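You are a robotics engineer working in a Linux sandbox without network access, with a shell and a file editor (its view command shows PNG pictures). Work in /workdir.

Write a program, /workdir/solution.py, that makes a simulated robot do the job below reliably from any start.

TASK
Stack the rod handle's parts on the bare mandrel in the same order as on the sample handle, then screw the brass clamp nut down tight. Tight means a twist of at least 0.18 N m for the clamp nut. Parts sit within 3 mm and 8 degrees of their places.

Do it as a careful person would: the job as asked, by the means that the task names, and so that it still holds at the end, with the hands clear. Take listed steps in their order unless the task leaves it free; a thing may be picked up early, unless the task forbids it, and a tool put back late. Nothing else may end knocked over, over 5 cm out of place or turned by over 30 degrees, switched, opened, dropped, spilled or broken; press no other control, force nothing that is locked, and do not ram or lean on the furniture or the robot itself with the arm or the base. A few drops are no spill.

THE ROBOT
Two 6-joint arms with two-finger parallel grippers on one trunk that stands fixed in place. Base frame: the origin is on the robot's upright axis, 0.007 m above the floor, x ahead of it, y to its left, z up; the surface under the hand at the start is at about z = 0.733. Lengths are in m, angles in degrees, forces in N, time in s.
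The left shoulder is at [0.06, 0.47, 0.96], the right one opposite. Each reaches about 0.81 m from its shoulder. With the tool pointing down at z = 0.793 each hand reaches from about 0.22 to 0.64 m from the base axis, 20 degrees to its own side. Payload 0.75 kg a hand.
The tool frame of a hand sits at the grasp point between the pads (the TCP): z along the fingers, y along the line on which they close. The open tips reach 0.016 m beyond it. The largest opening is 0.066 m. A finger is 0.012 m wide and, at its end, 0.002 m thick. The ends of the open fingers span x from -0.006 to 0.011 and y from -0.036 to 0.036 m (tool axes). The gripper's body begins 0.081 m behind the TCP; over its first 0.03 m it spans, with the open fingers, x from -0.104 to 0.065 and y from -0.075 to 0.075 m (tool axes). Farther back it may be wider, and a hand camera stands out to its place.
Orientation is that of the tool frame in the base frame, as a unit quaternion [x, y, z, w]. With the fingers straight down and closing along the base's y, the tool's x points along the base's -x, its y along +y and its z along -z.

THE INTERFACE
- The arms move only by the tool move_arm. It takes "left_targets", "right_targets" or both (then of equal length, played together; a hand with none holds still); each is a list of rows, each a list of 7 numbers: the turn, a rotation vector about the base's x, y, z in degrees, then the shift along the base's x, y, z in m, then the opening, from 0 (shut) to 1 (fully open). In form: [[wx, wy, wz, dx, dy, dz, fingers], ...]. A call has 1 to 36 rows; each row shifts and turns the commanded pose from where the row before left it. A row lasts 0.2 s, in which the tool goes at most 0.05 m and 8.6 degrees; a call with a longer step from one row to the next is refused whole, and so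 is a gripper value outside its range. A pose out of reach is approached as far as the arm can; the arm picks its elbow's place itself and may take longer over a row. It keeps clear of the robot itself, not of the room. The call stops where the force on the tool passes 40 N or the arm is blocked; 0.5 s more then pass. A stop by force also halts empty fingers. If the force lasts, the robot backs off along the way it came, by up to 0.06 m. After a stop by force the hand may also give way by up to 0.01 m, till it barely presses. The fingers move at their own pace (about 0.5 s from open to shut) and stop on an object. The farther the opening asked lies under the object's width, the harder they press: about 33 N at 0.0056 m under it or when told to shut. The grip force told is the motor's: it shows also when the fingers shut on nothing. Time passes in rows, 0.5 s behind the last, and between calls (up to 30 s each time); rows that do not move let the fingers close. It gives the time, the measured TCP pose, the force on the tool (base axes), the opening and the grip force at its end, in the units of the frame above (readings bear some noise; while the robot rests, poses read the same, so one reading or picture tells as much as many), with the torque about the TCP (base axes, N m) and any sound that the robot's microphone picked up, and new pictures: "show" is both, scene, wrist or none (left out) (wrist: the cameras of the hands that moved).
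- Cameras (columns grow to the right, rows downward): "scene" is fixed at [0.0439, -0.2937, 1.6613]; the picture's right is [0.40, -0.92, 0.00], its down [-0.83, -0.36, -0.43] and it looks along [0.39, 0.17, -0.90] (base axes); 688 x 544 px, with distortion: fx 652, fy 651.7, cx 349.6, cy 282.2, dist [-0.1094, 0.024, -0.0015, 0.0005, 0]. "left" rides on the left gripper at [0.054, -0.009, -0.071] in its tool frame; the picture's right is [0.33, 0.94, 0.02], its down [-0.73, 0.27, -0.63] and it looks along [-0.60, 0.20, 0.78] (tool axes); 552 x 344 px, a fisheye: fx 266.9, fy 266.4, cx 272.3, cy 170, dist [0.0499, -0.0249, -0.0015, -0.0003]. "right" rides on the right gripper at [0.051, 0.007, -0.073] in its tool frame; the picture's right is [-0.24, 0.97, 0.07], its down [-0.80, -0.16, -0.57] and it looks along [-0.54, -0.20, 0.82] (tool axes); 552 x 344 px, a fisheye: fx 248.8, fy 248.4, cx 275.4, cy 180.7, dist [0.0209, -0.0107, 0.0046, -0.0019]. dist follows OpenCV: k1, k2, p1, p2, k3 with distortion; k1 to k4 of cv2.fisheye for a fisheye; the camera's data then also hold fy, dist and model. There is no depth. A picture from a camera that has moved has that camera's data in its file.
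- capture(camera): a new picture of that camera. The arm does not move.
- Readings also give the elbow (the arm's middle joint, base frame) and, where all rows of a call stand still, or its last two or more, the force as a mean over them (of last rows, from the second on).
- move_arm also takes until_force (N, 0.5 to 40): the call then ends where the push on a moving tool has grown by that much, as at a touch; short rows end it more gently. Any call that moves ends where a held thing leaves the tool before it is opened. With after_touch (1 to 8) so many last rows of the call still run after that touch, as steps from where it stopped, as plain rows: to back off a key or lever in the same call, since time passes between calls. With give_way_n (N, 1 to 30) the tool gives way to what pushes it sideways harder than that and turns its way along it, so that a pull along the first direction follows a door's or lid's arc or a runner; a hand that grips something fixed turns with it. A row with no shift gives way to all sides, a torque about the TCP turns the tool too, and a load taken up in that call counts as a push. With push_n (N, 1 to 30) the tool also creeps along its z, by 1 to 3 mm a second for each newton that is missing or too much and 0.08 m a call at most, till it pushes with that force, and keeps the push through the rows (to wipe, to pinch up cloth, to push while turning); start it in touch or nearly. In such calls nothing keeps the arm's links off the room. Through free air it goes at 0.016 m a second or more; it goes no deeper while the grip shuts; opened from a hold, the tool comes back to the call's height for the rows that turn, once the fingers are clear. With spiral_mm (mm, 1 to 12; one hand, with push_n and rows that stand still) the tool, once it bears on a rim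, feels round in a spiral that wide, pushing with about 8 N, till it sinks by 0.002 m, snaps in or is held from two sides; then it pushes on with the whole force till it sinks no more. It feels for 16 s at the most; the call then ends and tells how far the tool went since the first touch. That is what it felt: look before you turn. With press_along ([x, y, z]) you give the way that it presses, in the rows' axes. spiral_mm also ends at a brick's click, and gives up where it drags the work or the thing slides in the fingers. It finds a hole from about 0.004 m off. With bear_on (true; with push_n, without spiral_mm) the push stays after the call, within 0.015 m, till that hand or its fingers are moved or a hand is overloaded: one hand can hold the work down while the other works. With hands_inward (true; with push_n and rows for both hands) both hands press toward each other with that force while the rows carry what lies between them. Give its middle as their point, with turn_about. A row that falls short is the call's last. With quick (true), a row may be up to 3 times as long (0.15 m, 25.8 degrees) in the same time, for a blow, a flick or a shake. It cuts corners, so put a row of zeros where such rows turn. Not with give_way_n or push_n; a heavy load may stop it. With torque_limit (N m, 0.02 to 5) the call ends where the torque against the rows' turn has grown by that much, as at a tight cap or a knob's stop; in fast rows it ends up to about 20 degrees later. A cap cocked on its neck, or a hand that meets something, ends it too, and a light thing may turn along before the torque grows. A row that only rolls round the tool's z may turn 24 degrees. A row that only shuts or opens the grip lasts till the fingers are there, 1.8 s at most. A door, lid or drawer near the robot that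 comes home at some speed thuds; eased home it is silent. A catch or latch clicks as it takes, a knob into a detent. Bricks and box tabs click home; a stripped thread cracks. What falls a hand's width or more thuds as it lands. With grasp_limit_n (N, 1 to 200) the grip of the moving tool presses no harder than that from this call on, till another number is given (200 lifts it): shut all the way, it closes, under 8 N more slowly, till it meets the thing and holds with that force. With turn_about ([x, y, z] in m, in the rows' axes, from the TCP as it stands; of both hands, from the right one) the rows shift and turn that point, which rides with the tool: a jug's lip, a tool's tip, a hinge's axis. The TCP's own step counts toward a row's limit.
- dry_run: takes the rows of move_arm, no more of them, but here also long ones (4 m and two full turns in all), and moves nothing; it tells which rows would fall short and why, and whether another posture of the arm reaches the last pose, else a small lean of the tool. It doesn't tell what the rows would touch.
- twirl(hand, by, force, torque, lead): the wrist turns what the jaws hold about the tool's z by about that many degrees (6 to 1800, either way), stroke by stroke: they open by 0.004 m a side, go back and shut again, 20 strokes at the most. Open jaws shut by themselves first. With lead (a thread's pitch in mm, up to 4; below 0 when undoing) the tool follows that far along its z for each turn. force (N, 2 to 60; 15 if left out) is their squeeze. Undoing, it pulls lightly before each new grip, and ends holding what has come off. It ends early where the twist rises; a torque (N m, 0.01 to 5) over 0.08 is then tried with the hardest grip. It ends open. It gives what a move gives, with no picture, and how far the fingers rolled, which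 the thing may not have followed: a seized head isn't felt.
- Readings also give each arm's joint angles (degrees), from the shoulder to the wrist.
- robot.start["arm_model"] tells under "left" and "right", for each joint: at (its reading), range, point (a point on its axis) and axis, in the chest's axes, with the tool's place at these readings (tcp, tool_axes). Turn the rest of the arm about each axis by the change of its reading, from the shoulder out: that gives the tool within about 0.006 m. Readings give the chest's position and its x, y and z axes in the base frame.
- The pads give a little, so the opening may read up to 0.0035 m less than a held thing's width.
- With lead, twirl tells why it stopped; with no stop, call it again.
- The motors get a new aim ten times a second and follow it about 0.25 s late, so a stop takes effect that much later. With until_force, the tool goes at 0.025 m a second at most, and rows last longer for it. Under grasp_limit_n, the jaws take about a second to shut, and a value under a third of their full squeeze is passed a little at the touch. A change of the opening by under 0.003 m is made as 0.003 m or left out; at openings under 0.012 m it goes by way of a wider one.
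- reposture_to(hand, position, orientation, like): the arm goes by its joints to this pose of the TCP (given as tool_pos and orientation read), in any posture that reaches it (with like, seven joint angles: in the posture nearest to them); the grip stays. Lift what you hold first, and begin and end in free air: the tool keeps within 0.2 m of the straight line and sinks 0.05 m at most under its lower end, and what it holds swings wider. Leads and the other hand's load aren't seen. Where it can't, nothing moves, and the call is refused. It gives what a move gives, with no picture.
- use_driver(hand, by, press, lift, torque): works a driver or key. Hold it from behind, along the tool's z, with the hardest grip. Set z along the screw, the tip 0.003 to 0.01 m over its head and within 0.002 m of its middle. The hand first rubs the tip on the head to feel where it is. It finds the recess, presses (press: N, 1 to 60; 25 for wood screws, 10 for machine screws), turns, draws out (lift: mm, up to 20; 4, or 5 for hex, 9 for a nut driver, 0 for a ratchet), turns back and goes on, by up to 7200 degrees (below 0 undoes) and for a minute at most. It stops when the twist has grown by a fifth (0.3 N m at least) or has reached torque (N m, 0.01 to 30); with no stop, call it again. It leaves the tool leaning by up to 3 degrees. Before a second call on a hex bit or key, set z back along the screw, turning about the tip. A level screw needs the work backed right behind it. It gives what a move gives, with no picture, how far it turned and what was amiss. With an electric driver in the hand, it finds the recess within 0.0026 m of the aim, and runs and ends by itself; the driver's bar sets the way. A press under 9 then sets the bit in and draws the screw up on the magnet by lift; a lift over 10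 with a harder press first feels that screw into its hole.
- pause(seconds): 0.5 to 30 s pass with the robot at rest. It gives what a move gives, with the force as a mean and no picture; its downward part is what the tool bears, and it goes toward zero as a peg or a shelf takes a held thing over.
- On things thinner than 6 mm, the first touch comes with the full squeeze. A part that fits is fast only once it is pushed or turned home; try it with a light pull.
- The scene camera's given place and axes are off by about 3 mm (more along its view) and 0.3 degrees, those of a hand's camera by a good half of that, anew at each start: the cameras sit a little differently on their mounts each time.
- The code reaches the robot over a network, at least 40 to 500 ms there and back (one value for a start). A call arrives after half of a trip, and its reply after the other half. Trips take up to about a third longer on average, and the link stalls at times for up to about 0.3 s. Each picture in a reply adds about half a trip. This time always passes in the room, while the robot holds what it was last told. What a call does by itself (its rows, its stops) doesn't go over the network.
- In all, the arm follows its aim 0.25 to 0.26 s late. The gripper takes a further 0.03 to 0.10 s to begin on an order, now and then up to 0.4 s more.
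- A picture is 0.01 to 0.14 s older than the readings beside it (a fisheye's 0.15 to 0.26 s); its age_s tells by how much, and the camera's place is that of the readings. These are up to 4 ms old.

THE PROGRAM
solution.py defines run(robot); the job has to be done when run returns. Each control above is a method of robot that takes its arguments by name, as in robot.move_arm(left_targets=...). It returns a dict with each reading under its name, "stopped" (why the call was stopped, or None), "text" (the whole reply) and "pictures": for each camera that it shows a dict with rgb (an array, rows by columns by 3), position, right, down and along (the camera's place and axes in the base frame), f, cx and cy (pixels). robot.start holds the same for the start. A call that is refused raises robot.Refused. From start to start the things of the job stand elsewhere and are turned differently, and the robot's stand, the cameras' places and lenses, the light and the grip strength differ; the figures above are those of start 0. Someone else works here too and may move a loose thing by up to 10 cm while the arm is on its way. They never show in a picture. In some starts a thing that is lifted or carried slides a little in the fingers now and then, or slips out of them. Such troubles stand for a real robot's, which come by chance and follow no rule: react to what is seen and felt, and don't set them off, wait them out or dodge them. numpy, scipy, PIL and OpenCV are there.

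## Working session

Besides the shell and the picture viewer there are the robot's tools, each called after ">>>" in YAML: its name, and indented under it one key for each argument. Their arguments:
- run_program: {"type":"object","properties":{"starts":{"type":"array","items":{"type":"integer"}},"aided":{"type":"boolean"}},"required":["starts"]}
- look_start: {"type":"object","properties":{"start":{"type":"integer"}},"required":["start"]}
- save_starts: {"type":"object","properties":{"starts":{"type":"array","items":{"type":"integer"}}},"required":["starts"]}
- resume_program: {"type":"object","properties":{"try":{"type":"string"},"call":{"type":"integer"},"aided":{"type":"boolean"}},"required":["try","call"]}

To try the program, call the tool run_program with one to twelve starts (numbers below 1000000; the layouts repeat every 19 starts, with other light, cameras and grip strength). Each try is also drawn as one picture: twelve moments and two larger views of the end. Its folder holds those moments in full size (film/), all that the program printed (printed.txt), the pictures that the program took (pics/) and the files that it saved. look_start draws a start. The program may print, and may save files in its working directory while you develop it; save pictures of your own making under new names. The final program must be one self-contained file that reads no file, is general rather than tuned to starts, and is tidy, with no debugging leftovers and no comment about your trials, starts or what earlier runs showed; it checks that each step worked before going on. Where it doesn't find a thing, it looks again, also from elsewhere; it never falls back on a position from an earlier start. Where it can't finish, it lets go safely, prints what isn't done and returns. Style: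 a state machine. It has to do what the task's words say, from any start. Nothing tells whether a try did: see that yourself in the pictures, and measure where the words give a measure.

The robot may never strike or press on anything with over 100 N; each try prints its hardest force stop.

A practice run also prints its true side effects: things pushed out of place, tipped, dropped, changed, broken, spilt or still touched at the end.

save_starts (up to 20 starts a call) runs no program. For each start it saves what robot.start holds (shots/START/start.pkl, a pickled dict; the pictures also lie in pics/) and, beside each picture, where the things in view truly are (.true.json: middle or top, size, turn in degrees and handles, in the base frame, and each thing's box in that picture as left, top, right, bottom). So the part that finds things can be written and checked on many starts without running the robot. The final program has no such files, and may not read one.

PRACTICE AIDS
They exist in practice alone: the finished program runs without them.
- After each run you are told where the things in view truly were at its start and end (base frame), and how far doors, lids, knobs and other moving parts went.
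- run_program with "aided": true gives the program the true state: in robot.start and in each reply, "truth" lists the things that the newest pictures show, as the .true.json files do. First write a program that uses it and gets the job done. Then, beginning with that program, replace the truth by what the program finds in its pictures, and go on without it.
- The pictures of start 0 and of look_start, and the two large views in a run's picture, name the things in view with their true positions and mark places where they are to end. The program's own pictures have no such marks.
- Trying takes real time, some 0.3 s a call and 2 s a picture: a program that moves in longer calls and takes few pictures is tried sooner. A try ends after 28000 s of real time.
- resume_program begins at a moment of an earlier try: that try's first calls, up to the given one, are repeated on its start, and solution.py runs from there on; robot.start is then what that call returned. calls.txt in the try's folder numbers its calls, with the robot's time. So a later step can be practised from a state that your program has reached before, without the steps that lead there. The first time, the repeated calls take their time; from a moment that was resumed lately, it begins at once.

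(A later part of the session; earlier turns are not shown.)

```bash
cd /workdir && ls && wc -l head.py src/*.py && cat head.py src/10_geometry.py src/20_vision.py
```

```text
__pycache__
brief.py
build.sh
calls.py
cam.py
data.py
dev.py
dump.py
ed.py
exp.py
exp2.py
exp2a.py
explib.py
fitlib.py
head.py
kin.py
lib.py
logs.py
mont.py
pics
runs
shots
show.py
solution.py
src
st.py
start0
state.py
t.py
t2.py
t3.py
t4.py
t5.py
t6.py
t7.py
t8.py
t9.py
tour.py
v
    9 head.py
   53 src/10_geometry.py
  205 src/20_vision.py
   63 src/22_sample.py
  123 src/25_fit.py
  214 src/28_arm.py
   81 src/30_room.py
  405 src/40_job.py
 1153 total
from collections import Counter
from functools import cache, reduce

import cv2
import numpy as np
from scipy.ndimage import distance_transform_edt
from scipy.optimize import least_squares
from scipy.spatial.transform import Rotation

# ---------------------------------------------------------------- geometry

UP = np.array([0.0, 0.0, 1.0])
DOWN = np.diag([-1.0, 1.0, -1.0])


def unit(v):
    return v / np.linalg.norm(v, axis=-1, keepdims=True)


def rot(axis, angle):
    """Rotation matrices about one of the coordinate axes."""
    angle = np.asarray(angle, float)
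    m = np.zeros(angle.shape + (3, 3))
    i, j = (axis + 1) % 3, (axis + 2) % 3
    m[..., axis, axis] = 1
    m[..., i, i] = m[..., j, j] = np.cos(angle)
    m[..., j, i] = np.sin(angle)
    m[..., i, j] = -np.sin(angle)
    return m


def turn(rotvec):
    return Rotation.from_rotvec(rotvec).as_matrix()


def rotvec(matrix):
    return Rotation.from_matrix(matrix).as_rotvec()


def attitude(heading, tilt):
    """Tool axes with the fingers leaning from straight down towards `heading` (degrees)."""
    return rot(2, np.radians(heading)) @ rot(1, -np.radians(tilt)) @ DOWN


def sideways(axis):
    """Two unit vectors square to `axis` and to each other."""
    return np.linalg.svd(axis[None])[2][1:]


def swing_onto(a, b):
    """The smallest rotation that takes the direction `a` to `b`."""
    return Rotation.align_vectors([b], [a])[0].as_matrix()


def at_height(xy, z):
    xy = np.asarray(xy, float)[..., :2]
    return np.concatenate([xy, np.broadcast_to(z, xy.shape[:-1])[..., None]], -1)


def apart(a, b):
    """Horizontal distance."""
    return np.linalg.norm(np.asarray(a)[..., :2] - np.asarray(b)[..., :2], axis=-1)


# ---------------------------------------------------------------- what things look like

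# Colours as logs of (brightness against the table's, red/green and blue/green against the robot's grey): mean, spread.
COLOURS = {
    "table": ((-0.05, 0.0, 0.0), (0.22, 0.025, 0.03)),
    "black": ((-1.05, 0.0, 0.0), (0.27, 0.04, 0.06)),
    "blue": ((-0.65, -0.6, 0.6), (0.45, 0.22, 0.2)),
    "red": ((-0.85, 1.15, 0.0), (0.45, 0.3, 0.28)),
    "cork": ((0.02, 0.17, -0.32), (0.22, 0.05, 0.07)),
    "dull cork": ((-0.35, 0.185, -0.33), (0.3, 0.05, 0.08)),
    "burl": ((-0.7, 0.215, -0.14), (0.2, 0.05, 0.06)),
    "brass": ((-0.5, 0.21, -0.76), (0.45, 0.07, 0.2)),
    "silver": ((-0.12, 0.0, -0.02), (0.35, 0.03, 0.04)),
    "slate": ((-0.38, -0.05, 0.06), (0.17, 0.03, 0.04)),
    "wood": ((-0.44, 0.19, -0.22), (0.2, 0.045, 0.06)),
    "yellow": ((-0.1, 0.1, -0.76), (0.28, 0.09, 0.2)),
}
SHADE, SHADE_SPREAD = np.float32([(-0.2, 0, 0), (0.1, 0.03, 0.03)])  # what an upright face adds to these
RIVALS = {"cork": ["brass", "burl"], "dull cork": ["brass"], "burl": ["black", "cork"], "brass": ["cork"], "yellow": ["cork"], "black": ["burl"]}

# Turned outlines from the foot up: (height mm, radius mm, colour from there to the next point).
OUTLINES = {
    "butt ring": [(0, 13.5, "black"), (2, 14.8, "black"), (11, 14.8, "black"), (14, 13, "black")],
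    "blue ring": [(0, 13.5, "blue"), (0.7, 14, "blue"), (7.3, 14, "blue"), (8, 13.5, "blue")],
    "red ring": [(0, 13.5, "red"), (0.7, 14, "red"), (7.3, 14, "red"), (8, 13.5, "red")],
    "burl ring": [(0, 13.5, "burl"), (0.7, 14, "burl"), (11.3, 14, "burl"), (12, 13.5, "burl")],
    "long cork": [(0, 13, "dull cork"), (12, 13.9, "dull cork"), (24, 14.2, "dull cork"), (36, 13.9, "dull cork"), (48, 13, "cork")],
    "short cork": [(0, 13, "dull cork"), (6.5, 13.9, "dull cork"), (13, 14.2, "dull cork"), (19.5, 13.9, "dull cork"), (26, 13, "cork")],
    "reel seat": [(0, 12.5, "silver"), (10, 12.5, "silver"), (13, 9.5, "black"), (38, 9.5, "silver"), (41, 12.5, "silver"),
                  (50, 12.5, "black"), (60, 12.7, "black")],
    "winding check": [(0, 12, "silver"), (2, 12, "silver"), (10, 7.5, "silver")],
    "clamp nut": [(5, 14.5, "brass"), (15, 14.5, "brass")],
    "stand": [(0, 50, "black"), (18, 50, "slate")],
    "rod": [(-30, 4, "steel"), (-21, 4, "thread"), (-1.4, 4, "thread"), (0, 3.05, "steel")],
    "tip": [(-13, 4, "thread"), (-1.4, 4, "thread"), (0, 3.05, "steel")],
    "bottle": [(203, 16, "yellow"), (216, 16, "yellow")],
}
STOCK = ["butt ring", "blue ring", "blue ring", "red ring", "burl ring", "burl ring",
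         "long cork", "short cork", "reel seat", "winding check"]
LOOSE = sorted(set(STOCK)) + ["clamp nut"]
BORE = 0.0045
FLUTES, FLUTE_DEPTH = 14, 0.052  # round the nut's rim; as a share of its radius
MANDREL, STACK_BASE = 0.242, 0.021


def outline(kind, scale):
    """Heights and radii in metres."""
    return np.array([point[:2] for point in OUTLINES[kind]]).T * (1 if kind == "bottle" else scale) / 1000


def circle(count, start=0.0, end=2 * np.pi):
    angle = start + (np.arange(count) + 0.5) / count * (end - start)
    return np.stack([np.cos(angle), np.sin(angle), 0 * angle], -1)


def grid(centre, reach, step):
    """Points of a level square grid."""
    x, y = (np.arange(-r, r + step / 2, step) for r in np.broadcast_to(reach, 2))
    return centre + at_height(np.stack(np.meshgrid(x, y, indexing="ij"), -1), 0.0)


class View:
    """A picture with its camera."""

    def __init__(self, picture):
        self.data = picture
        self.pos = np.array(picture["position"])
        self.axes = np.array([picture["right"], picture["down"], picture["along"]]).T
        self.rgb = np.asarray(picture["rgb"], np.float32)
        self.tones, self.bare, self.grey, self.maps = None, None, None, {}

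    def swing(self, rotation, pivot):
        """Correct the camera's pose by a rotation about `pivot`."""
        self.pos, self.axes = pivot + rotation @ (self.pos - pivot), rotation @ self.axes
        return self

    def project(self, points):
        x, y, z = np.moveaxis((points - self.pos) @ self.axes, -1, 0)
        k = self.data["dist"]
        if self.data["model"] == "fisheye":
            r = np.hypot(x, y) + 1e-12
            t = np.arctan2(r, z)
            gain = t * (1 + t**2 * np.polyval(k[::-1], np.minimum(t**2, 2.0))) / r
            a, b = x * gain, y * gain
        else:
            x, y = x / z, y / z
            r2 = x * x + y * y
            gain = 1 + r2 * (k[0] + r2 * (k[1] + r2 * k[4]))
            a = x * gain + 2 * k[2] * x * y + k[3] * (r2 + 2 * x * x)
            b = y * gain + 2 * k[3] * x * y + k[2] * (r2 + 2 * y * y)
        return np.stack([self.data["f"] * a + self.data["cx"], self.data["fy"] * b + self.data["cy"]], -1)

    def sighted(self, point, z):
        """The point at height `z` that the camera sees in the same direction as `point`."""
        return self.pos + (point - self.pos) * (z - self.pos[2]) / (point[2] - self.pos[2])

    @staticmethod
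    def pick(image, pixels):
        """The image's values at these pixels; zero outside it."""
        flat = pixels.reshape(-1, 2).astype(np.float32)
        rows = np.pad(flat, ((0, 1024 - len(flat) % 1024), (0, 0))).reshape(-1, 1024, 2)
        values = cv2.remap(image, rows, None, cv2.INTER_LINEAR)
        return values.reshape((-1,) + image.shape[2:])[:len(flat)].reshape(pixels.shape[:-1] + image.shape[2:])

    def balance(self, table_points):
        """Find the bare table, whose colour is the main bright one at these points, and relate all colours to it."""
        r, g, b = np.moveaxis(np.log(cv2.GaussianBlur(self.rgb, (0, 0), 0.8) + 12), -1, 0)
        tones = np.stack([(r + g + b) / 3, r - g, b - g], -1)
        seen = self.pick(cv2.blur(tones, (3, 3)), self.project(table_points)).reshape(-1, 3)
        seen = seen[seen[:, 0] > np.percentile(seen[seen[:, 0] > 0, 0], 90) - 0.35]
        seen = seen[::len(seen) // 600 + 1]
        alike = np.linalg.norm(seen[:, None, 1:] - seen[:, 1:], axis=-1) < 0.03
        tones = tones - np.median(seen[alike[alike.sum(1).argmax()]], 0)
        slope = np.hypot(*np.gradient(cv2.GaussianBlur(tones, (0, 0), 0.8), axis=(0, 1))).max(-1)
        plain = (slope < 0.022) & (np.hypot(tones[..., 1], tones[..., 2]) < 0.11) & (tones[..., 0] > -0.7)
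        count, regions = cv2.connectedComponents(cv2.erode(plain.astype(np.uint8), None), connectivity=4)
        size = np.bincount(regions.ravel())
        light, red, blue = (np.bincount(regions.ravel(), tones[..., i].ravel()) / size for i in range(3))
        bare = ((np.arange(count) > 0) & (size > 400) & (light > -0.3) & (np.hypot(red, blue) < 0.055))[regions].astype(np.float32)
        for width in (301, 91):
            tones -= cv2.blur(bare[..., None] * tones, (width, width)) / (cv2.blur(bare, (width, width)) + 0.02)[..., None]
        self.tones, self.bare = tones, cv2.dilate(bare.astype(np.uint8), None, iterations=2)
        self.grey = np.median(tones[(tones[..., 0] < -0.45) & (g > 3.5)], 0) * np.float32([0, 1, 1])

    def density(self, colour):
        mean, spread = np.float32(COLOURS[colour])
        return np.exp(-0.5 * (((self.tones - mean - self.grey * (colour != "table")) / spread) ** 2).sum(-1))

    def share(self, colour, points):
        """How well the picture has this colour at a set of points, from 0 to 1. Points outside it count little."""
        if colour not in self.maps:
            own = self.density(colour)
            rival = sum(self.density(other) for other in RIVALS.get(colour, ()))
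            rival = rival + (colour != "table") * 3 * self.density("table")
            self.maps[colour] = np.stack([own / (own + rival + np.float32(0.02)), np.ones_like(own)], -1)
        share, seen = np.moveaxis(self.pick(self.maps[colour], self.project(points)).mean(-2), -1, 0)
        return share / (0.1 + 0.9 * seen)

    def around(self, feet, shape):
        """`shape` placed on each foot, turned so that its x points to the camera."""
        x = unit(at_height(self.pos - feet, 0.0) + 1e-9)[..., None, :]
        return feet[..., None, :] + shape[:, :1] * x + shape[:, 1:2] * np.cross(UP, x) + shape[:, 2:] * UP

    def cover(self, mask, foot, radius, height):
        """Mark an upright cylinder's pixels in `mask`."""
        rims = np.concatenate([foot + circle(16) * radius + z * UP for z in (0, height)])
        cv2.fillConvexPoly(mask, cv2.convexHull(self.project(rims).round().astype(np.int32)), 1)

    def likeness(self, kind, feet, scale):
        """How well an upright thing of this kind standing at each of `feet` explains the picture."""
        z, r = outline(kind, scale)
        colours = [point[2] for point in OUTLINES[kind]]
        distance = np.linalg.norm(self.pos - feet, axis=-1)
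        steep, slant = (self.pos[2] - feet[:, 2]) / distance, apart(self.pos, feet) / distance
        blur = max(0.0025, 2.2 * distance.mean() / self.data["f"])

        def mean(colour, shape):
            return self.share(colour, self.around(feet, shape))

        face = np.concatenate([circle(10) * (BORE + (r[-1] - BORE) * k) for k in (0.4, 0.7)]) + z[-1] * UP
        area = steep * np.pi * r[-1] ** 2
        inside = area * mean(colours[-1], face)
        deep = np.array([blur / max(steep.mean(), 0.5), blur, 0])
        before, behind = circle(6, -1.5, 1.5), circle(6, 1.64, 4.64)
        spill = [mean(colours[0], before * (r[0] + deep) + z[0] * UP),
                 mean(colours[-1], behind * (r.max() + deep) + z[-1] * UP)]
        for i in range(len(z) - 1):
            at = (np.arange(4) + 0.5) / 4
            zs, rs = z[i] + at * (z[i + 1] - z[i]), r[i] + at * (r[i + 1] - r[i])
            band = (r[i] + r[i + 1]) * (slant * (z[i + 1] - z[i]) + np.pi * steep * max(r[i] - r[i + 1] - 0.002, 0))
            inside = inside + band * mean(colours[i], np.concatenate([circle(4, -1.1, 1.1) * b + a * UP for a, b in zip(zs, rs)]))
            area = area + band
        score = inside / area * (1 - np.mean(spill, 0)) * (1 - 0.3 * np.max(spill, 0))
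        if kind != "bottle":
            ground = np.concatenate([before * (r[0] + 2 * deep), behind * (r.max() + 2 * deep) + z[-1] * UP])
            score = score * np.clip(0.3 + 1.1 * mean("table", ground), 0, 1)
        if kind != "stand":
            light = np.ascontiguousarray(self.tones[..., 0])
            hole = self.pick(light, self.project(self.around(feet, circle(4) * BORE * 0.4 + z[-1] * UP))).mean(-1)
            top = self.pick(light, self.project(self.around(feet, face))).mean(-1)
            if colours[-1] in ("cork", "silver"):
                score = score * np.clip(0.35 + 2 * (top - hole), 0.2, 1)
            elif colours[-1] == "black":
                score = score * np.clip(0.85 + 2 * (top - hole), 0.4, 1)
            elif kind == "bottle":
                score = score * np.clip(1.2 - 3 * (top - hole), 0.2, 1)
        return score

    def search(self, kind, feet, scale, least=0.3):
        """Places among `feet` where this kind of thing seems to stand, best first, with their scores."""
        feet = feet.reshape(-1, 3)
        z, r = outline(kind, scale)
        feet = feet[self.share(OUTLINES[kind][-1][2], feet[:, None] + circle(3) * 0.72 * r[-1] + z[-1] * UP) > 0.25]
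        if not len(feet):
            return []
        score, found = self.likeness(kind, feet, scale), []
        while score.max() > least and len(found) < 6:
            best = score.argmax()
            near = apart(feet, feet[best]) < 1.5 * r.max()
            weight = np.maximum(score - 0.93 * score[best], 0) * near
            found.append((float(score[best]), weight @ feet / weight.sum()))
            score = score * ~near
        return found
```

```bash
cd /workdir && cat src/22_sample.py src/25_fit.py
```

```text
# ---------------------------------------------------------------- the sample handle


def best_stack(view, feet, axes, spare):
    """Lay the parts end to end along lines up from `feet`, in any order and give or take `spare` mm.

    Returns how well the best stack explains the picture, its line's index, and its parts from the bottom up.
    """
    height = sum(OUTLINES[kind][-1][0] for kind in STOCK)
    levels = np.arange(-spare, height + spare + 1, 2) / 1000 + STACK_BASE
    skin = view.project(view.around(feet, circle(3, -1.1, 1.1) * 0.0125)[:, None] + levels[:, None, None] * axes[:, None, None])
    tones, glare = view.pick(view.tones, skin) - view.grey - SHADE, view.pick(view.rgb, skin).mean(-1) > 232
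    misfit = {colour: np.log1p(np.square((tones - mean) / (spread + SHADE_SPREAD)).sum(-1) / 4) for colour, (mean, spread) in COLOURS.items()}
    misfit["cork"][glare] = misfit["silver"][glare] = 0.3
    sums = {kind: np.cumsum(np.min([misfit[point[2]] for point in OUTLINES[kind]], 0).mean(-1) - 0.5, 1, np.float32) for kind in STOCK}

    def options(parts):
        """The ways to begin a stack of `parts`: its cost from each level up, its lowest part, that one's length, the rest."""
        for kind in sorted(set(parts)):
            rest, usual = parts[:parts.index(kind)] + parts[parts.index(kind) + 1:], OUTLINES[kind][-1][0] / 2
            above = sums[kind] + least(rest)
            for length in {round(usual * k) for k in (0.85, 0.93, 1, 1.07, 1.15)}:
                cost = np.full_like(above, np.inf)
                cost[:, :-length] = above[:, length:] - sums[kind][:, :-length] + 15 * (length / usual - 1) ** 2
                yield cost, kind, length, rest

    @cache
    def least(parts):
        return reduce(np.minimum, (option[0] for option in options(parts))) if parts else 0

    parts, order = tuple(STOCK), []
    costs = least(parts)
    line, level = np.unravel_index(costs.argmin(), costs.shape)
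    while parts:
        _, kind, length, parts = min(options(parts), key=lambda option: option[0][line, level])
        order.append(kind)
        level += length
    least.cache_clear()
    return 0.5 - 2 * float(costs.min()) / height, line, order


def find_sample(view, feet, scale):
    """Places among `feet` where a handle seems to stand on a wooden block, with their scores."""
    def wood(feet, count, radius):
        return view.share("wood", view.around(feet, (circle(count, -2.4, 2.4) * radius + STACK_BASE * UP) * scale))

    feet = feet.reshape(-1, 3)
    feet = feet[wood(feet, 6, 0.025) > 0.3]
    if not len(feet):
        return []
    feet = feet[np.argsort(wood(feet, 16, 0.05) - wood(feet, 16, 0.032))[:200]]
    score, line, _ = best_stack(view, feet, scale * UP[None], 0)
    return [(score, feet[line])]


def read_handle(view, foot, scale):
    """How well the handle near `foot` is explained, and its parts from the bottom up."""
    aside = np.cross(UP, unit(at_height(foot - view.pos, 0.0)))
    shift, lean = grid(np.zeros(3), 0.028, 0.0035).reshape(-1, 3, 1)[:, :2].swapaxes(0, 1)
    score, _, order = best_stack(view, foot + shift * aside, scale * UP + lean * aside, 40)
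    return score, order


# ---------------------------------------------------------------- exact poses from edges


class Edges:
    """The colour edges of a view, and the poses of turned things that fit them."""

    def __init__(self, view, scale):
        self.view, self.scale = view, scale
        self.phase = 0.0  # of the nut's flutes
        rgb = cv2.GaussianBlur(view.rgb, (0, 0), 0.7)
        grey = rgb.mean(-1, keepdims=True)
        level = cv2.GaussianBlur(grey, (0, 0), 6)[..., None] + 40
        channels = np.concatenate([grey, 1.5 * cv2.GaussianBlur(rgb[..., ::2] - grey, (0, 0), 0.7)], -1)
        self.slopes = [cv2.Sobel(channels, cv2.CV_32F, *order, scale=1 / 8) / level for order in ((1, 0), (0, 1))]

    def contour(self, kind, foot, axis):
        """Points and tangents of the edges that a thing shows to the camera, evenly spread over the picture."""
        z, r = outline(kind, self.scale)
        colours = [point[2] for point in OUTLINES[kind]]
        high = (self.view.pos - foot) @ axis
        x = unit(self.view.pos - foot - high * axis)
        far = (self.view.pos - foot) @ x
        limb = (r[:-1] + np.diff(r) / np.diff(z) * (high - z[:-1])) / far  # cosine at which each band turns away
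        limbs, ring = np.concatenate([[2.0], limb, [-2.0]]), circle(96)
        arcs = [(ring, BORE * self.scale, z[-1])] * (kind in LOOSE)
        for i in reversed(range(int(z[0] < 0), len(z))):
            below, above = ring[:, 0] > limbs[i], ring[:, 0] > limbs[i + 1]
            crease = colours[i] != colours[i - 1] or (i == len(z) - 1 and z[i] - z[i - 1] > 0.003)
            arcs.append((ring[(below != above) | (above & crease)], r[i], z[i]))
        points = [arc * radius + height * UP for arc, radius, height in arcs]
        tangents = [np.cross(UP, arc) for arc, _, _ in arcs]
        for i in np.flatnonzero(abs(limb) < 1):
            at = np.arange(0.0005, z[i + 1] - z[i], 0.001)[:, None] / (z[i + 1] - z[i])
            for sign in (-1, 1):
                out = np.array([limb[i], sign * np.sqrt(1 - limb[i] ** 2), 0])
                a, b = out * r[i] + z[i] * UP, out * r[i + 1] + z[i + 1] * UP
                points.append(a + at * (b - a))
                tangents.append(0 * at + unit(b - a))
        points, tangents = np.concatenate(points), np.concatenate(tangents)
        sight = np.array([far, 0, high]) - points
        crossing = points[:, None] + sight[:, None] * ((z - points[:, 2:]) / sight[:, 2:])[..., None]
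        seen = ~((z > points[:, 2:] + 0.001) & (apart(crossing, np.zeros(2)) < r - 0.0001)).any(1)
        if kind == "clamp nut":
            seen &= tangents[:, 2] == 0
            out = at_height(points, 0.0) * (apart(points, np.zeros(2)) > 2 * BORE)[:, None] * FLUTE_DEPTH
            wave = FLUTES * np.arctan2(points[:, 1:2], points[:, :1]) + self.phase
            points, tangents = points + out * np.cos(wave), tangents - out * np.sin(wave) * FLUTES / r[-1]
        frame = np.array([x, np.cross(axis, x), axis])
        points, tangents = foot + points[seen] @ frame, tangents[seen] @ frame
        pixels = self.view.project(points)
        inside = ((pixels > 1) & (pixels < np.array(self.view.rgb.shape[1::-1]) - 2)).all(1, keepdims=True)
        even = np.unique(pixels // 2 * inside, axis=0, return_index=True)[1]
        return points[even], tangents[even]

    def across(self, points, tangents):
        """Pixels of edge points and the unit normals of the edges there."""
        pixels = self.view.project(points)
        along = unit(self.view.project(points + 1e-4 * tangents) - pixels)
        return pixels, along[..., ::-1] * [1, -1]

    def strength(self, pixels, normals):
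        """How clear an edge with these normals is at these pixels, from 0 to 1."""
        dx, dy = (View.pick(slope, pixels) for slope in self.slopes)
        nx, ny = normals[..., :1], normals[..., 1:]
        slope = np.sqrt(np.maximum(((dx * nx + dy * ny) ** 2 - 2 * (dx * ny - dy * nx) ** 2).sum(-1), 0))
        return slope / (slope + 0.02)

    def nearest(self, pixels, normals, spread):
        """For each point the distance along its normal to the likeliest edge, and that edge's strength."""
        steps = np.arange(-2.5 * spread - 1, 2.5 * spread + 1.1, 0.5)
        profile = self.strength(pixels[:, None] + steps[:, None] * normals[:, None], normals[:, None])
        profile = cv2.GaussianBlur(profile / (1 - profile), (5, 1), 1.0)
        before, here, after = profile[:, :-2], profile[:, 1:-1], profile[:, 2:]
        clear = here / (1 + here) * ((here >= before) & (here > after))
        best = np.arange(len(pixels)), (clear**2 * np.exp(-0.5 * (steps[1:-1] / spread) ** 2)).argmax(1)
        shift = 0.25 * (after - before)[best] / np.maximum(2 * here - before - after, 1e-6)[best]
        return steps[1:-1][best[1]] + np.clip(shift, -0.25, 0.25), clear[best]

    def score(self, kind, foot, axis, shifts):
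        """For each shift of a thing: how much of its contour lies on edges while its top face stays plain."""
        points, tangents = self.contour(kind, foot, axis)
        normals = self.across(points, tangents)[1]
        z, r = outline(kind, self.scale)
        inner = BORE * self.scale * (kind in LOOSE)
        face = foot + z[-1] * axis + circle(8)[:, :2] @ sideways(axis) * (inner + r[-1]) * 0.48
        streaks = self.across(face, axis)[1]
        return np.concatenate([(self.strength(self.view.project(points + batch), normals) ** 2).mean(-1)
                               - 0.3 * (self.strength(self.view.project(face + batch), streaks) ** 2).mean(-1)
                               for batch in np.array_split(shifts[:, None], len(shifts) // 500 + 1)])

    def slide(self, kind, foot, axis, shifts):
        """The best of these shifts of a thing: its score and its foot."""
        shifts = shifts.reshape(-1, 3)
        score = self.score(kind, foot, axis, shifts)
        return score.max(), foot + shifts[score.argmax()]

    def fit(self, kind, foot, axis, lean, rise=0.1, spreads=(3, 3, 2, 2, 1.4, 1, 1, 1)):
        """Refine a pose that is known to `lean` (radians) and `rise` (m): foot, axis, share of edges that agree."""
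        first_foot, first_axis = foot, axis
        prior = np.diag(np.array([0.1, 0.1, rise, lean, lean]) ** -2.0)
        for spread in spreads:
            points, tangents = self.contour(kind, foot, axis)
            pixels, normals = self.across(points, tangents)
            gap, clear = self.nearest(pixels, normals, spread)
            sides = sideways(axis)
            moves = [*np.eye(3), *(np.cross(np.cross(axis, side), points - foot) for side in sides)]
            slopes = np.array([((self.view.project(points + 1e-5 * move) - pixels) * normals).sum(-1) for move in moves]).T / 1e-5
            pull, step = prior @ np.concatenate([first_foot - foot, sides @ (first_axis - axis)]), np.zeros(5)
            for width in (1.0, 0.6, 0.4):
                weight = clear**2 / (1 + ((gap - slopes @ step) / (width * spread)) ** 2)
                step = np.linalg.solve(slopes.T * weight @ slopes + prior, slopes.T @ (weight * gap) + pull)
            foot, axis = foot + step[:3], unit(axis + step[3:] @ sides)
        return foot, axis, float(np.mean((abs(gap - slopes @ step) < 1) & (clear > 0.4)))

    def follow(self, kind, foot, axis, reach):
        """Find a thing again within `reach` of where it is expected."""
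        tried = []
        for self.phase in np.arange(10 if kind == "clamp nut" else 1) * np.pi / 5:
            tried.append((*self.slide(kind, foot, axis, grid(np.zeros(3), reach, 0.0005)), self.phase))
        _, foot, self.phase = max(tried, key=lambda option: option[0])
        return self.fit(kind, foot, axis, lean=0.05)
```

```bash
cd /workdir && cat src/28_arm.py src/30_room.py
```

```text
# ---------------------------------------------------------------- arms
# A hand's position is that of the point midway between its fingertips.

SHOULDER = {"left": np.array([0.06, 0.47, 0.96]), "right": np.array([0.06, -0.47, 0.96])}
UPPER_ARM, FOREARM, HAND, ELBOW_SET = 0.30585, 0.3, 0.2157, np.radians(11.23)
TOOL_IN_WRIST = np.array([[0, 0, 1.0], [0, 1, 0], [-1, 0, 0]])
JOINT_PLAY = np.radians([0.28, 2.4, 0.8, 0.25, 0.4, 0.4])  # command travel that friction swallows
REACH = 0.596  # of the wrist from the shoulder, with the elbow still bent a little
WRIST_BEND = np.radians(123)
FINGERTIP = 0.016  # beyond the TCP
WIDEST = 0.066


def forward(side, q):
    """Hand position and tool axes for joint angles."""
    swing = rot(2, q[..., 0])
    upper = swing @ rot(1, q[..., 1] + ELBOW_SET)
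    fore = swing @ rot(1, q[..., 1] + q[..., 2] - np.pi / 2)
    hand = fore @ rot(0, q[..., 3]) @ rot(1, q[..., 4]) @ rot(0, q[..., 5])
    pos = SHOULDER[side] + UPPER_ARM * upper[..., 2] + FOREARM * fore[..., 0] + HAND * hand[..., 0]
    return pos, hand @ TOOL_IN_WRIST


def inverse(side, pos, axes):
    """Elbow-up joint angles for hand poses."""
    wrist = pos - HAND * axes[..., 2] - SHOULDER[side]
    swing = np.arctan2(wrist[..., 1], wrist[..., 0])
    cos_bend = ((wrist**2).sum(-1) - UPPER_ARM**2 - FOREARM**2) / (2 * UPPER_ARM * FOREARM)
    bend = np.arccos(np.clip(cos_bend, -1, 1))
    lean = np.arctan2(np.hypot(wrist[..., 0], wrist[..., 1]), wrist[..., 2])
    lean = lean - np.arctan2(FOREARM * np.sin(bend), UPPER_ARM + FOREARM * np.cos(bend))
    fore = rot(2, swing) @ rot(1, lean + bend - np.pi / 2)
    m = np.swapaxes(fore, -1, -2) @ axes @ TOOL_IN_WRIST.T
    return np.stack([swing, lean - ELBOW_SET, bend + ELBOW_SET,
                     np.arctan2(m[..., 1, 0], -m[..., 2, 0]),
                     np.arccos(np.clip(m[..., 0, 0], -1, 1)),
                     np.arctan2(m[..., 0, 1], m[..., 0, 2])], -1)


def stretch(side, pos, axes):
    """The wrist's distance from the shoulder."""
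    return np.linalg.norm(pos - HAND * axes[..., 2] - SHOULDER[side], axis=-1)


def within_reach(side, pos, axes):
    """The tool axes, leaned outwards as far as it takes for the arm to reach `pos` and the wrist to bend."""
    out = pos - SHOULDER[side]
    far, pivot = np.linalg.norm(out), unit(np.cross(axes[:, 2], out))
    allowed = np.arccos(np.clip((far**2 + HAND**2 - REACH**2) / (2 * far * HAND), -1, 1))
    axes = turn(pivot * max(np.arccos(axes[:, 2] @ out / far) - allowed, 0)) @ axes
    while inverse(side, pos, axes)[4] > WRIST_BEND:
        axes = turn(pivot * 0.005) @ axes
    return axes


def swung(side, pos, axes, rise):
    """A pose raised by turning the shoulder alone, which needs no more reach."""
    q = inverse(side, pos, axes)
    q[1] -= rise / apart(pos, SHOULDER[side])
    return forward(side, q)


def bearing(side, pos):
    return np.degrees(np.arctan2(*(pos - SHOULDER[side])[1::-1]))


class Halted(Exception):
    """The robot ended a move early."""


class Arm:
    """One arm: follows its commanded pose and allows for the friction in its joints."""

    def __init__(self, robot, side):
        self.robot, self.side = robot, side
        self.read(robot.start)
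        self.aim, self.aim_axes = self.pos + FINGERTIP * (DOWN - self.axes)[:, 2], DOWN
        self.eye = (robot.start["pictures"][side]["position"] - self.pos) @ self.axes
        self.way = np.zeros(2)  # heading and tilt
        self.level = np.eye(3)  # turns directions as they are read into true ones
        self.middle = 0.0  # the tool y at which the camera sees the jaws meet
        self.opening = WIDEST
        self.slack = np.zeros(6)
        self.rolled = 0.0

    def read(self, reply):
        side = self.side
        self.reply = reply
        self.axes = Rotation.from_quat(reply[f"{side}_orientation"]).as_matrix()
        self.pos = np.array(reply[f"{side}_tool_pos"]) + FINGERTIP * self.axes[:, 2]
        self.width = reply[f"{side}_grip_width"]
        self.push = reply.get(f"{side}_mean force", reply[f"{side}_force"])[2]
        self.twist = -self.axes[:, 2] @ reply[f"{side}_moment"]
        mirror = np.array([-1, 1, 1, -1, 1, -1]) if side == "left" else 1
        self.q = np.radians(np.delete(reply[f"{side}_joint angles"], 2)) * mirror

    def view(self):
        return View(self.reply["pictures"][self.side]).swing(self.level, self.pos)

    def relevel(self, view, upright, *points):
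        """Learn that what `view` shows as `upright` is plumb. Corrects the view and returns the corrected points."""
        rotation = swing_onto(upright, UP)
        self.level = rotation @ self.level
        view.swing(rotation, self.pos)
        return [self.pos + rotation @ (point - self.pos) for point in points]

    def posed(self, pos, way):
        """The axes to command at `pos` for a true heading and tilt."""
        return within_reach(self.side, pos, self.level.T @ attitude(*way))

    def trace(self, poses):
        """The commanded poses, one for each row, that lead through `poses`."""
        pos, axes, out = self.aim, self.aim_axes, []
        for goal, goal_axes, step in poses:
            spin = rotvec(goal_axes @ axes.T)
            n = int(max(1, np.ceil(np.linalg.norm(goal - pos) / step), np.ceil(np.degrees(np.linalg.norm(spin)) / 8)))
            out += [(pos + (goal - pos) * k / n, turn(spin * k / n) @ axes) for k in range(1, n + 1)]
            pos, axes = goal, goal_axes
        return out

    def foresee(self, rows):
        """Where the hand will come to rest after these rows, and the slack left in each joint."""
        aims = inverse(self.side, np.array([self.aim] + [r[0] for r in rows]),
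                       np.array([self.aim_axes] + [r[1] for r in rows]))
        slack = self.slack
        for change in np.diff(aims, axis=0):
            slack = np.clip(slack + change, -JOINT_PLAY / 2, JOINT_PLAY / 2)
        q = self.q + aims[-1] - aims[0] - (slack - self.slack)
        return self.pos + forward(self.side, q)[0] - forward(self.side, self.q)[0], slack

    def play(self, rows, look=False, rest=2, **options):
        """Send rows to the robot, followed by `rest` rows in which the arm settles."""
        self.slack = self.foresee(rows)[1]
        rows = rows + [rows[-1]] * rest
        while rows:
            batch, rows = rows[:36], rows[36:]
            targets = []
            for pos, axes in batch:
                shift = pos - self.aim - FINGERTIP * (axes - self.aim_axes)[:, 2]
                step = [*np.degrees(rotvec(axes @ self.aim_axes.T)), *shift, self.opening / WIDEST]
                targets.append([float(v) for v in step])
                self.aim, self.aim_axes = pos, axes
            shown = {"show": "wrist"} if look and not rows else {}
            self.read(self.robot.move_arm(**{f"{self.side}_targets": targets}, **shown, **options))
            if self.reply["stopped"] or "out of reach" in self.reply["text"]:
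                self.aim, self.aim_axes, self.slack = self.pos, self.axes, np.zeros(6)
                raise Halted(self.reply["stopped"] or "out of reach")

    def go(self, goal, axes=None, via=(), **options):
        """Move so that the reading, not merely the command, ends at `goal` and `axes`."""
        axes = self.aim_axes if axes is None else axes @ self.axes.T @ self.aim_axes
        via = [(self.aim + point - self.pos, axes, 0.025) for point in via]
        aim = self.aim + goal - self.pos
        for _ in range(16):
            rows = self.trace([*via, (aim, axes, 0.02)])
            miss = goal - self.foresee(rows)[0]
            if np.linalg.norm(miss) < 3e-5:
                break
            aim = aim + 0.8 * miss
        self.play(rows, **options)

    def travel(self, goal, way, ceiling, then=(), **options):
        """Rise to `ceiling`, cross over while turning to `way`, and come down on `goal`."""
        start, end = at_height(self.aim, max(ceiling, self.aim[2])), at_height(goal, max(ceiling, goal[2]))
        corners = [np.append(self.aim, self.way), np.append(start, self.way), np.append(end, way), np.append(goal, way)]
        poses = []
        for a, b in zip(corners, corners[1:]):
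            count = int(np.ceil(max(np.linalg.norm((b - a)[:3]) / 0.04, np.linalg.norm((b - a)[3:]) / 7)))
            poses += [(p[:3], self.posed(p[:3], p[3:]), 0.045) for p in np.linspace(a, b, count + 1)[1:]]
        self.way = np.array(way, float)
        self.play(self.trace([*poses, *then] or [(self.aim, self.aim_axes, 1)]), **options)

    def lift(self, height, **options):
        """Rise straight up. The shoulder takes up its play first, or the wrist would sweep the fingers sideways."""
        play = (self.slack[1] + JOINT_PLAY[1] / 2) * apart(self.aim, SHOULDER[self.side])
        pos, axes = swung(self.side, self.aim, self.aim_axes, play)
        steps = [pos + z * UP for z in np.linspace(0, height, 4)]
        self.play(self.trace([(p, within_reach(self.side, p, axes), 0.03) for p in steps]), **options)

    def press(self, level, strain=0.03, step=0.002):
        """Feel the way straight down to `level`. Returns whether something stopped the hand."""
        lowest, free, lost = self.pos[2], min(self.push, 5), 0.0
        while self.pos[2] > level:
            self.play([swung(self.side, self.aim, self.aim_axes, -step) if lost else (self.aim - step * UP, self.aim_axes)], rest=1)
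            lost = lost + step if self.pos[2] > lowest - 0.001 else 0.0
            if lost >= strain or self.push > max(free, 3) + (4 if lost else 8):
                return True
            if not lost:
                lowest, free = self.pos[2], min(self.push, free + 1)
        return False

    def shrug(self, rise, **options):
        self.play([swung(self.side, self.aim, self.aim_axes, rise)], **options)

    def sink(self, level, strain=0.03):
        """Like `press`, but ease off from what stops the hand, and take a picture."""
        stopped = self.press(level, strain)
        self.shrug(0.007 * stopped, look=True)
        return stopped

    def roll(self, to, step=20, **options):
        """Turn the last joint alone, to `to` degrees from where the rolling began."""
        count = int(np.ceil(abs(to - self.rolled) / step + 1e-9))
        angles, self.rolled = np.radians(np.linspace(0, to - self.rolled, count + 1)[1:]), to
        self.play([(self.aim, self.aim_axes @ rot(2, angle)) for angle in angles], **options)

    def stay(self, **options):
        self.play([(self.aim, self.aim_axes)], **options)

    def grip(self, opening, **options):
        self.opening = float(opening)
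        self.stay(**options)


# ---------------------------------------------------------------- free space

SHELF_FRONT, SHELF_TOP = 0.178, 0.836  # the robot's own shelf, which overhangs the table
BENCH, BENCH_REACH = np.array([0.39, 0.0, 0.0]), (0.3, 0.5)
CELL, LAYER = 0.004, 0.015


def hand_balls(opening):
    """Spheres (x, y, z, radius) in the tool frame that cover the hand; the first six are its fingertips."""
    half = opening * 500
    finger = [(0, 1, 10, 6), (1, 3, -2, 8), (2, 7, -18, 12), (2, 14, -38, 18), (0, 20, -62, 24)]
    balls = [(x, side * (half + y), z, r) for x, y, z, r in finger for side in (-1, 1)]
    balls += [(x, y, -92, 20) for x in (-12, 12) for y in (-58, -30, 30, 58)]
    balls += [(0, 0, -105, 34), (0, 0, -140, 36), (0, 0, -190, 42), (52, 0, -84, 17), (-93, 0, -118, 33), (-50, 0, -125, 26)]
    return np.array(balls) / 1000 - [0, 0, FINGERTIP, 0]


def comfortable(side, pos, axes):
    q = np.degrees(inverse(side, pos, axes))
    near = np.linalg.norm(pos - HAND * axes[..., 2] - SHOULDER[side], axis=-1) < REACH - 0.014
    return near & (q[..., 1] < 66) & (abs(q[..., 3]) < 75) & (q[..., 4] > 20) & (q[..., 4] < 122) & (abs(q[..., 5]) < 160)


class Room:
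    """What stands in the hand's way: known upright cylinders, and whatever else hides the table."""

    def __init__(self, view, table, posts):
        self.table = table
        self.posts = np.array(posts)  # x, y, radius, top
        self.cells = grid(BENCH + table * UP, BENCH_REACH, CELL)
        bare = view.bare.copy()
        self.elbow_room = distance_transform_edt(view.pick(bare, view.project(self.cells)) > 0, CELL)
        for x, y, radius, top in self.posts:
            view.cover(bare, np.array([x, y, table]), radius + 0.009, top - table)
        columns = self.cells[:, :, None] + np.arange(7)[:, None] * LAYER * UP
        solid = np.logical_and.accumulate(view.pick(bare, view.project(columns)) == 0, axis=2)
        self.clutter = distance_transform_edt(~np.pad(solid, ((0, 0), (0, 0), (0, 6))), (CELL, CELL, LAYER))

    def safety(self, side, pos, axes, opening, target):
        """For tool poses: the gap to the known things other than `target`, and the gap to the clutter."""
        balls = hand_balls(opening)
        centres = pos[..., None, :] + balls[:, :3] @ np.swapaxes(axes, -1, -2)
        q = inverse(side, pos, axes)
        forearm = (rot(2, q[..., 0]) @ rot(1, q[..., 1] + q[..., 2] - np.pi / 2))[..., None, :, 0]
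        wrist = (pos - HAND * axes[..., 2])[..., None, :]
        centres = np.concatenate([centres, wrist - forearm * np.arange(0.04, 0.25, 0.04)[:, None]], -2)
        radii = np.concatenate([balls[:, 3], np.full(6, 0.036)])
        posts = self.posts[(apart(self.posts, target) > 0.018) | (self.posts[:, 3] > self.table + 0.1)]
        beside = np.concatenate([apart(centres[..., None, :], posts) - posts[:, 2], centres[..., :1] - SHELF_FRONT], -1)
        over = centres[..., 2:] - np.append(posts[:, 3], SHELF_TOP)
        gap = np.hypot(np.maximum(beside, 0), np.maximum(over, 0)) + np.minimum(np.maximum(beside, over), 0)
        gap = gap.min(-1) - radii
        gap[..., :6] *= 2  # the fingertips are guided more closely than the rest
        index = np.round((centres - self.cells[0, 0]) / (CELL, CELL, LAYER)).astype(int)
        index = np.clip(index, 0, np.array(self.clutter.shape) - 1)
        return gap.min(-1), (self.clutter[tuple(np.moveaxis(index, -1, 0))] - radii).min(-1)

    def grasp(self, side, foot, opening, tilts, short=0.0):
        """The best way for this hand to bring its fingertips to `foot`, or `short` of it: (merit, gap, heading, tilt)."""
        ways = [(bearing(side, foot) + swing, tilt) for swing in range(-150, 151, 10) for tilt in tilts]
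        axes = np.array([attitude(*way) for way in ways])
        pos = foot - short * rot(2, np.radians(ways)[:, 0])[..., 0]
        gap, loose = self.safety(side, pos, axes, opening, foot)
        swing, tilt = (np.array(ways) - [bearing(side, foot), 0]).T
        merit = np.minimum(gap, 0.03) + 0.4 * (np.clip(loose, -0.02, 0.03) - 0.03) - 2e-5 * abs(swing) - 1.5e-4 * abs(tilt - tilts[0])
        merit[~comfortable(side, pos, axes)] = -1
        best = merit.argmax()
        return merit[best], gap[best], *ways[best]

    def free_spot(self, giver, taker, opening, giver_tilt, taker_tilt):
        """A roomy place on the table that suits both hands, and the giving hand's way there."""
        spots, room = self.cells[::5, ::5].reshape(-1, 3), self.elbow_room[::5, ::5].ravel()
        options = []
        for spot, free in zip(spots[room > 0.025], room[room > 0.025]):
            if max(apart(spot, SHOULDER[giver]), apart(spot, SHOULDER[taker])) < 0.7:
                merit, _, *way = self.grasp(giver, spot, opening, [giver_tilt])
                merit = min(merit, self.grasp(taker, spot, opening, [taker_tilt])[0], 0.02)
                options.append((merit + 0.5 * min(free, 0.05) - 0.01 * apart(spot, SHOULDER[taker]) - 0.05 * max(abs(spot[1]) - 0.15, 0), spot, way))
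        return max(options, key=lambda option: option[0])[1:]
```

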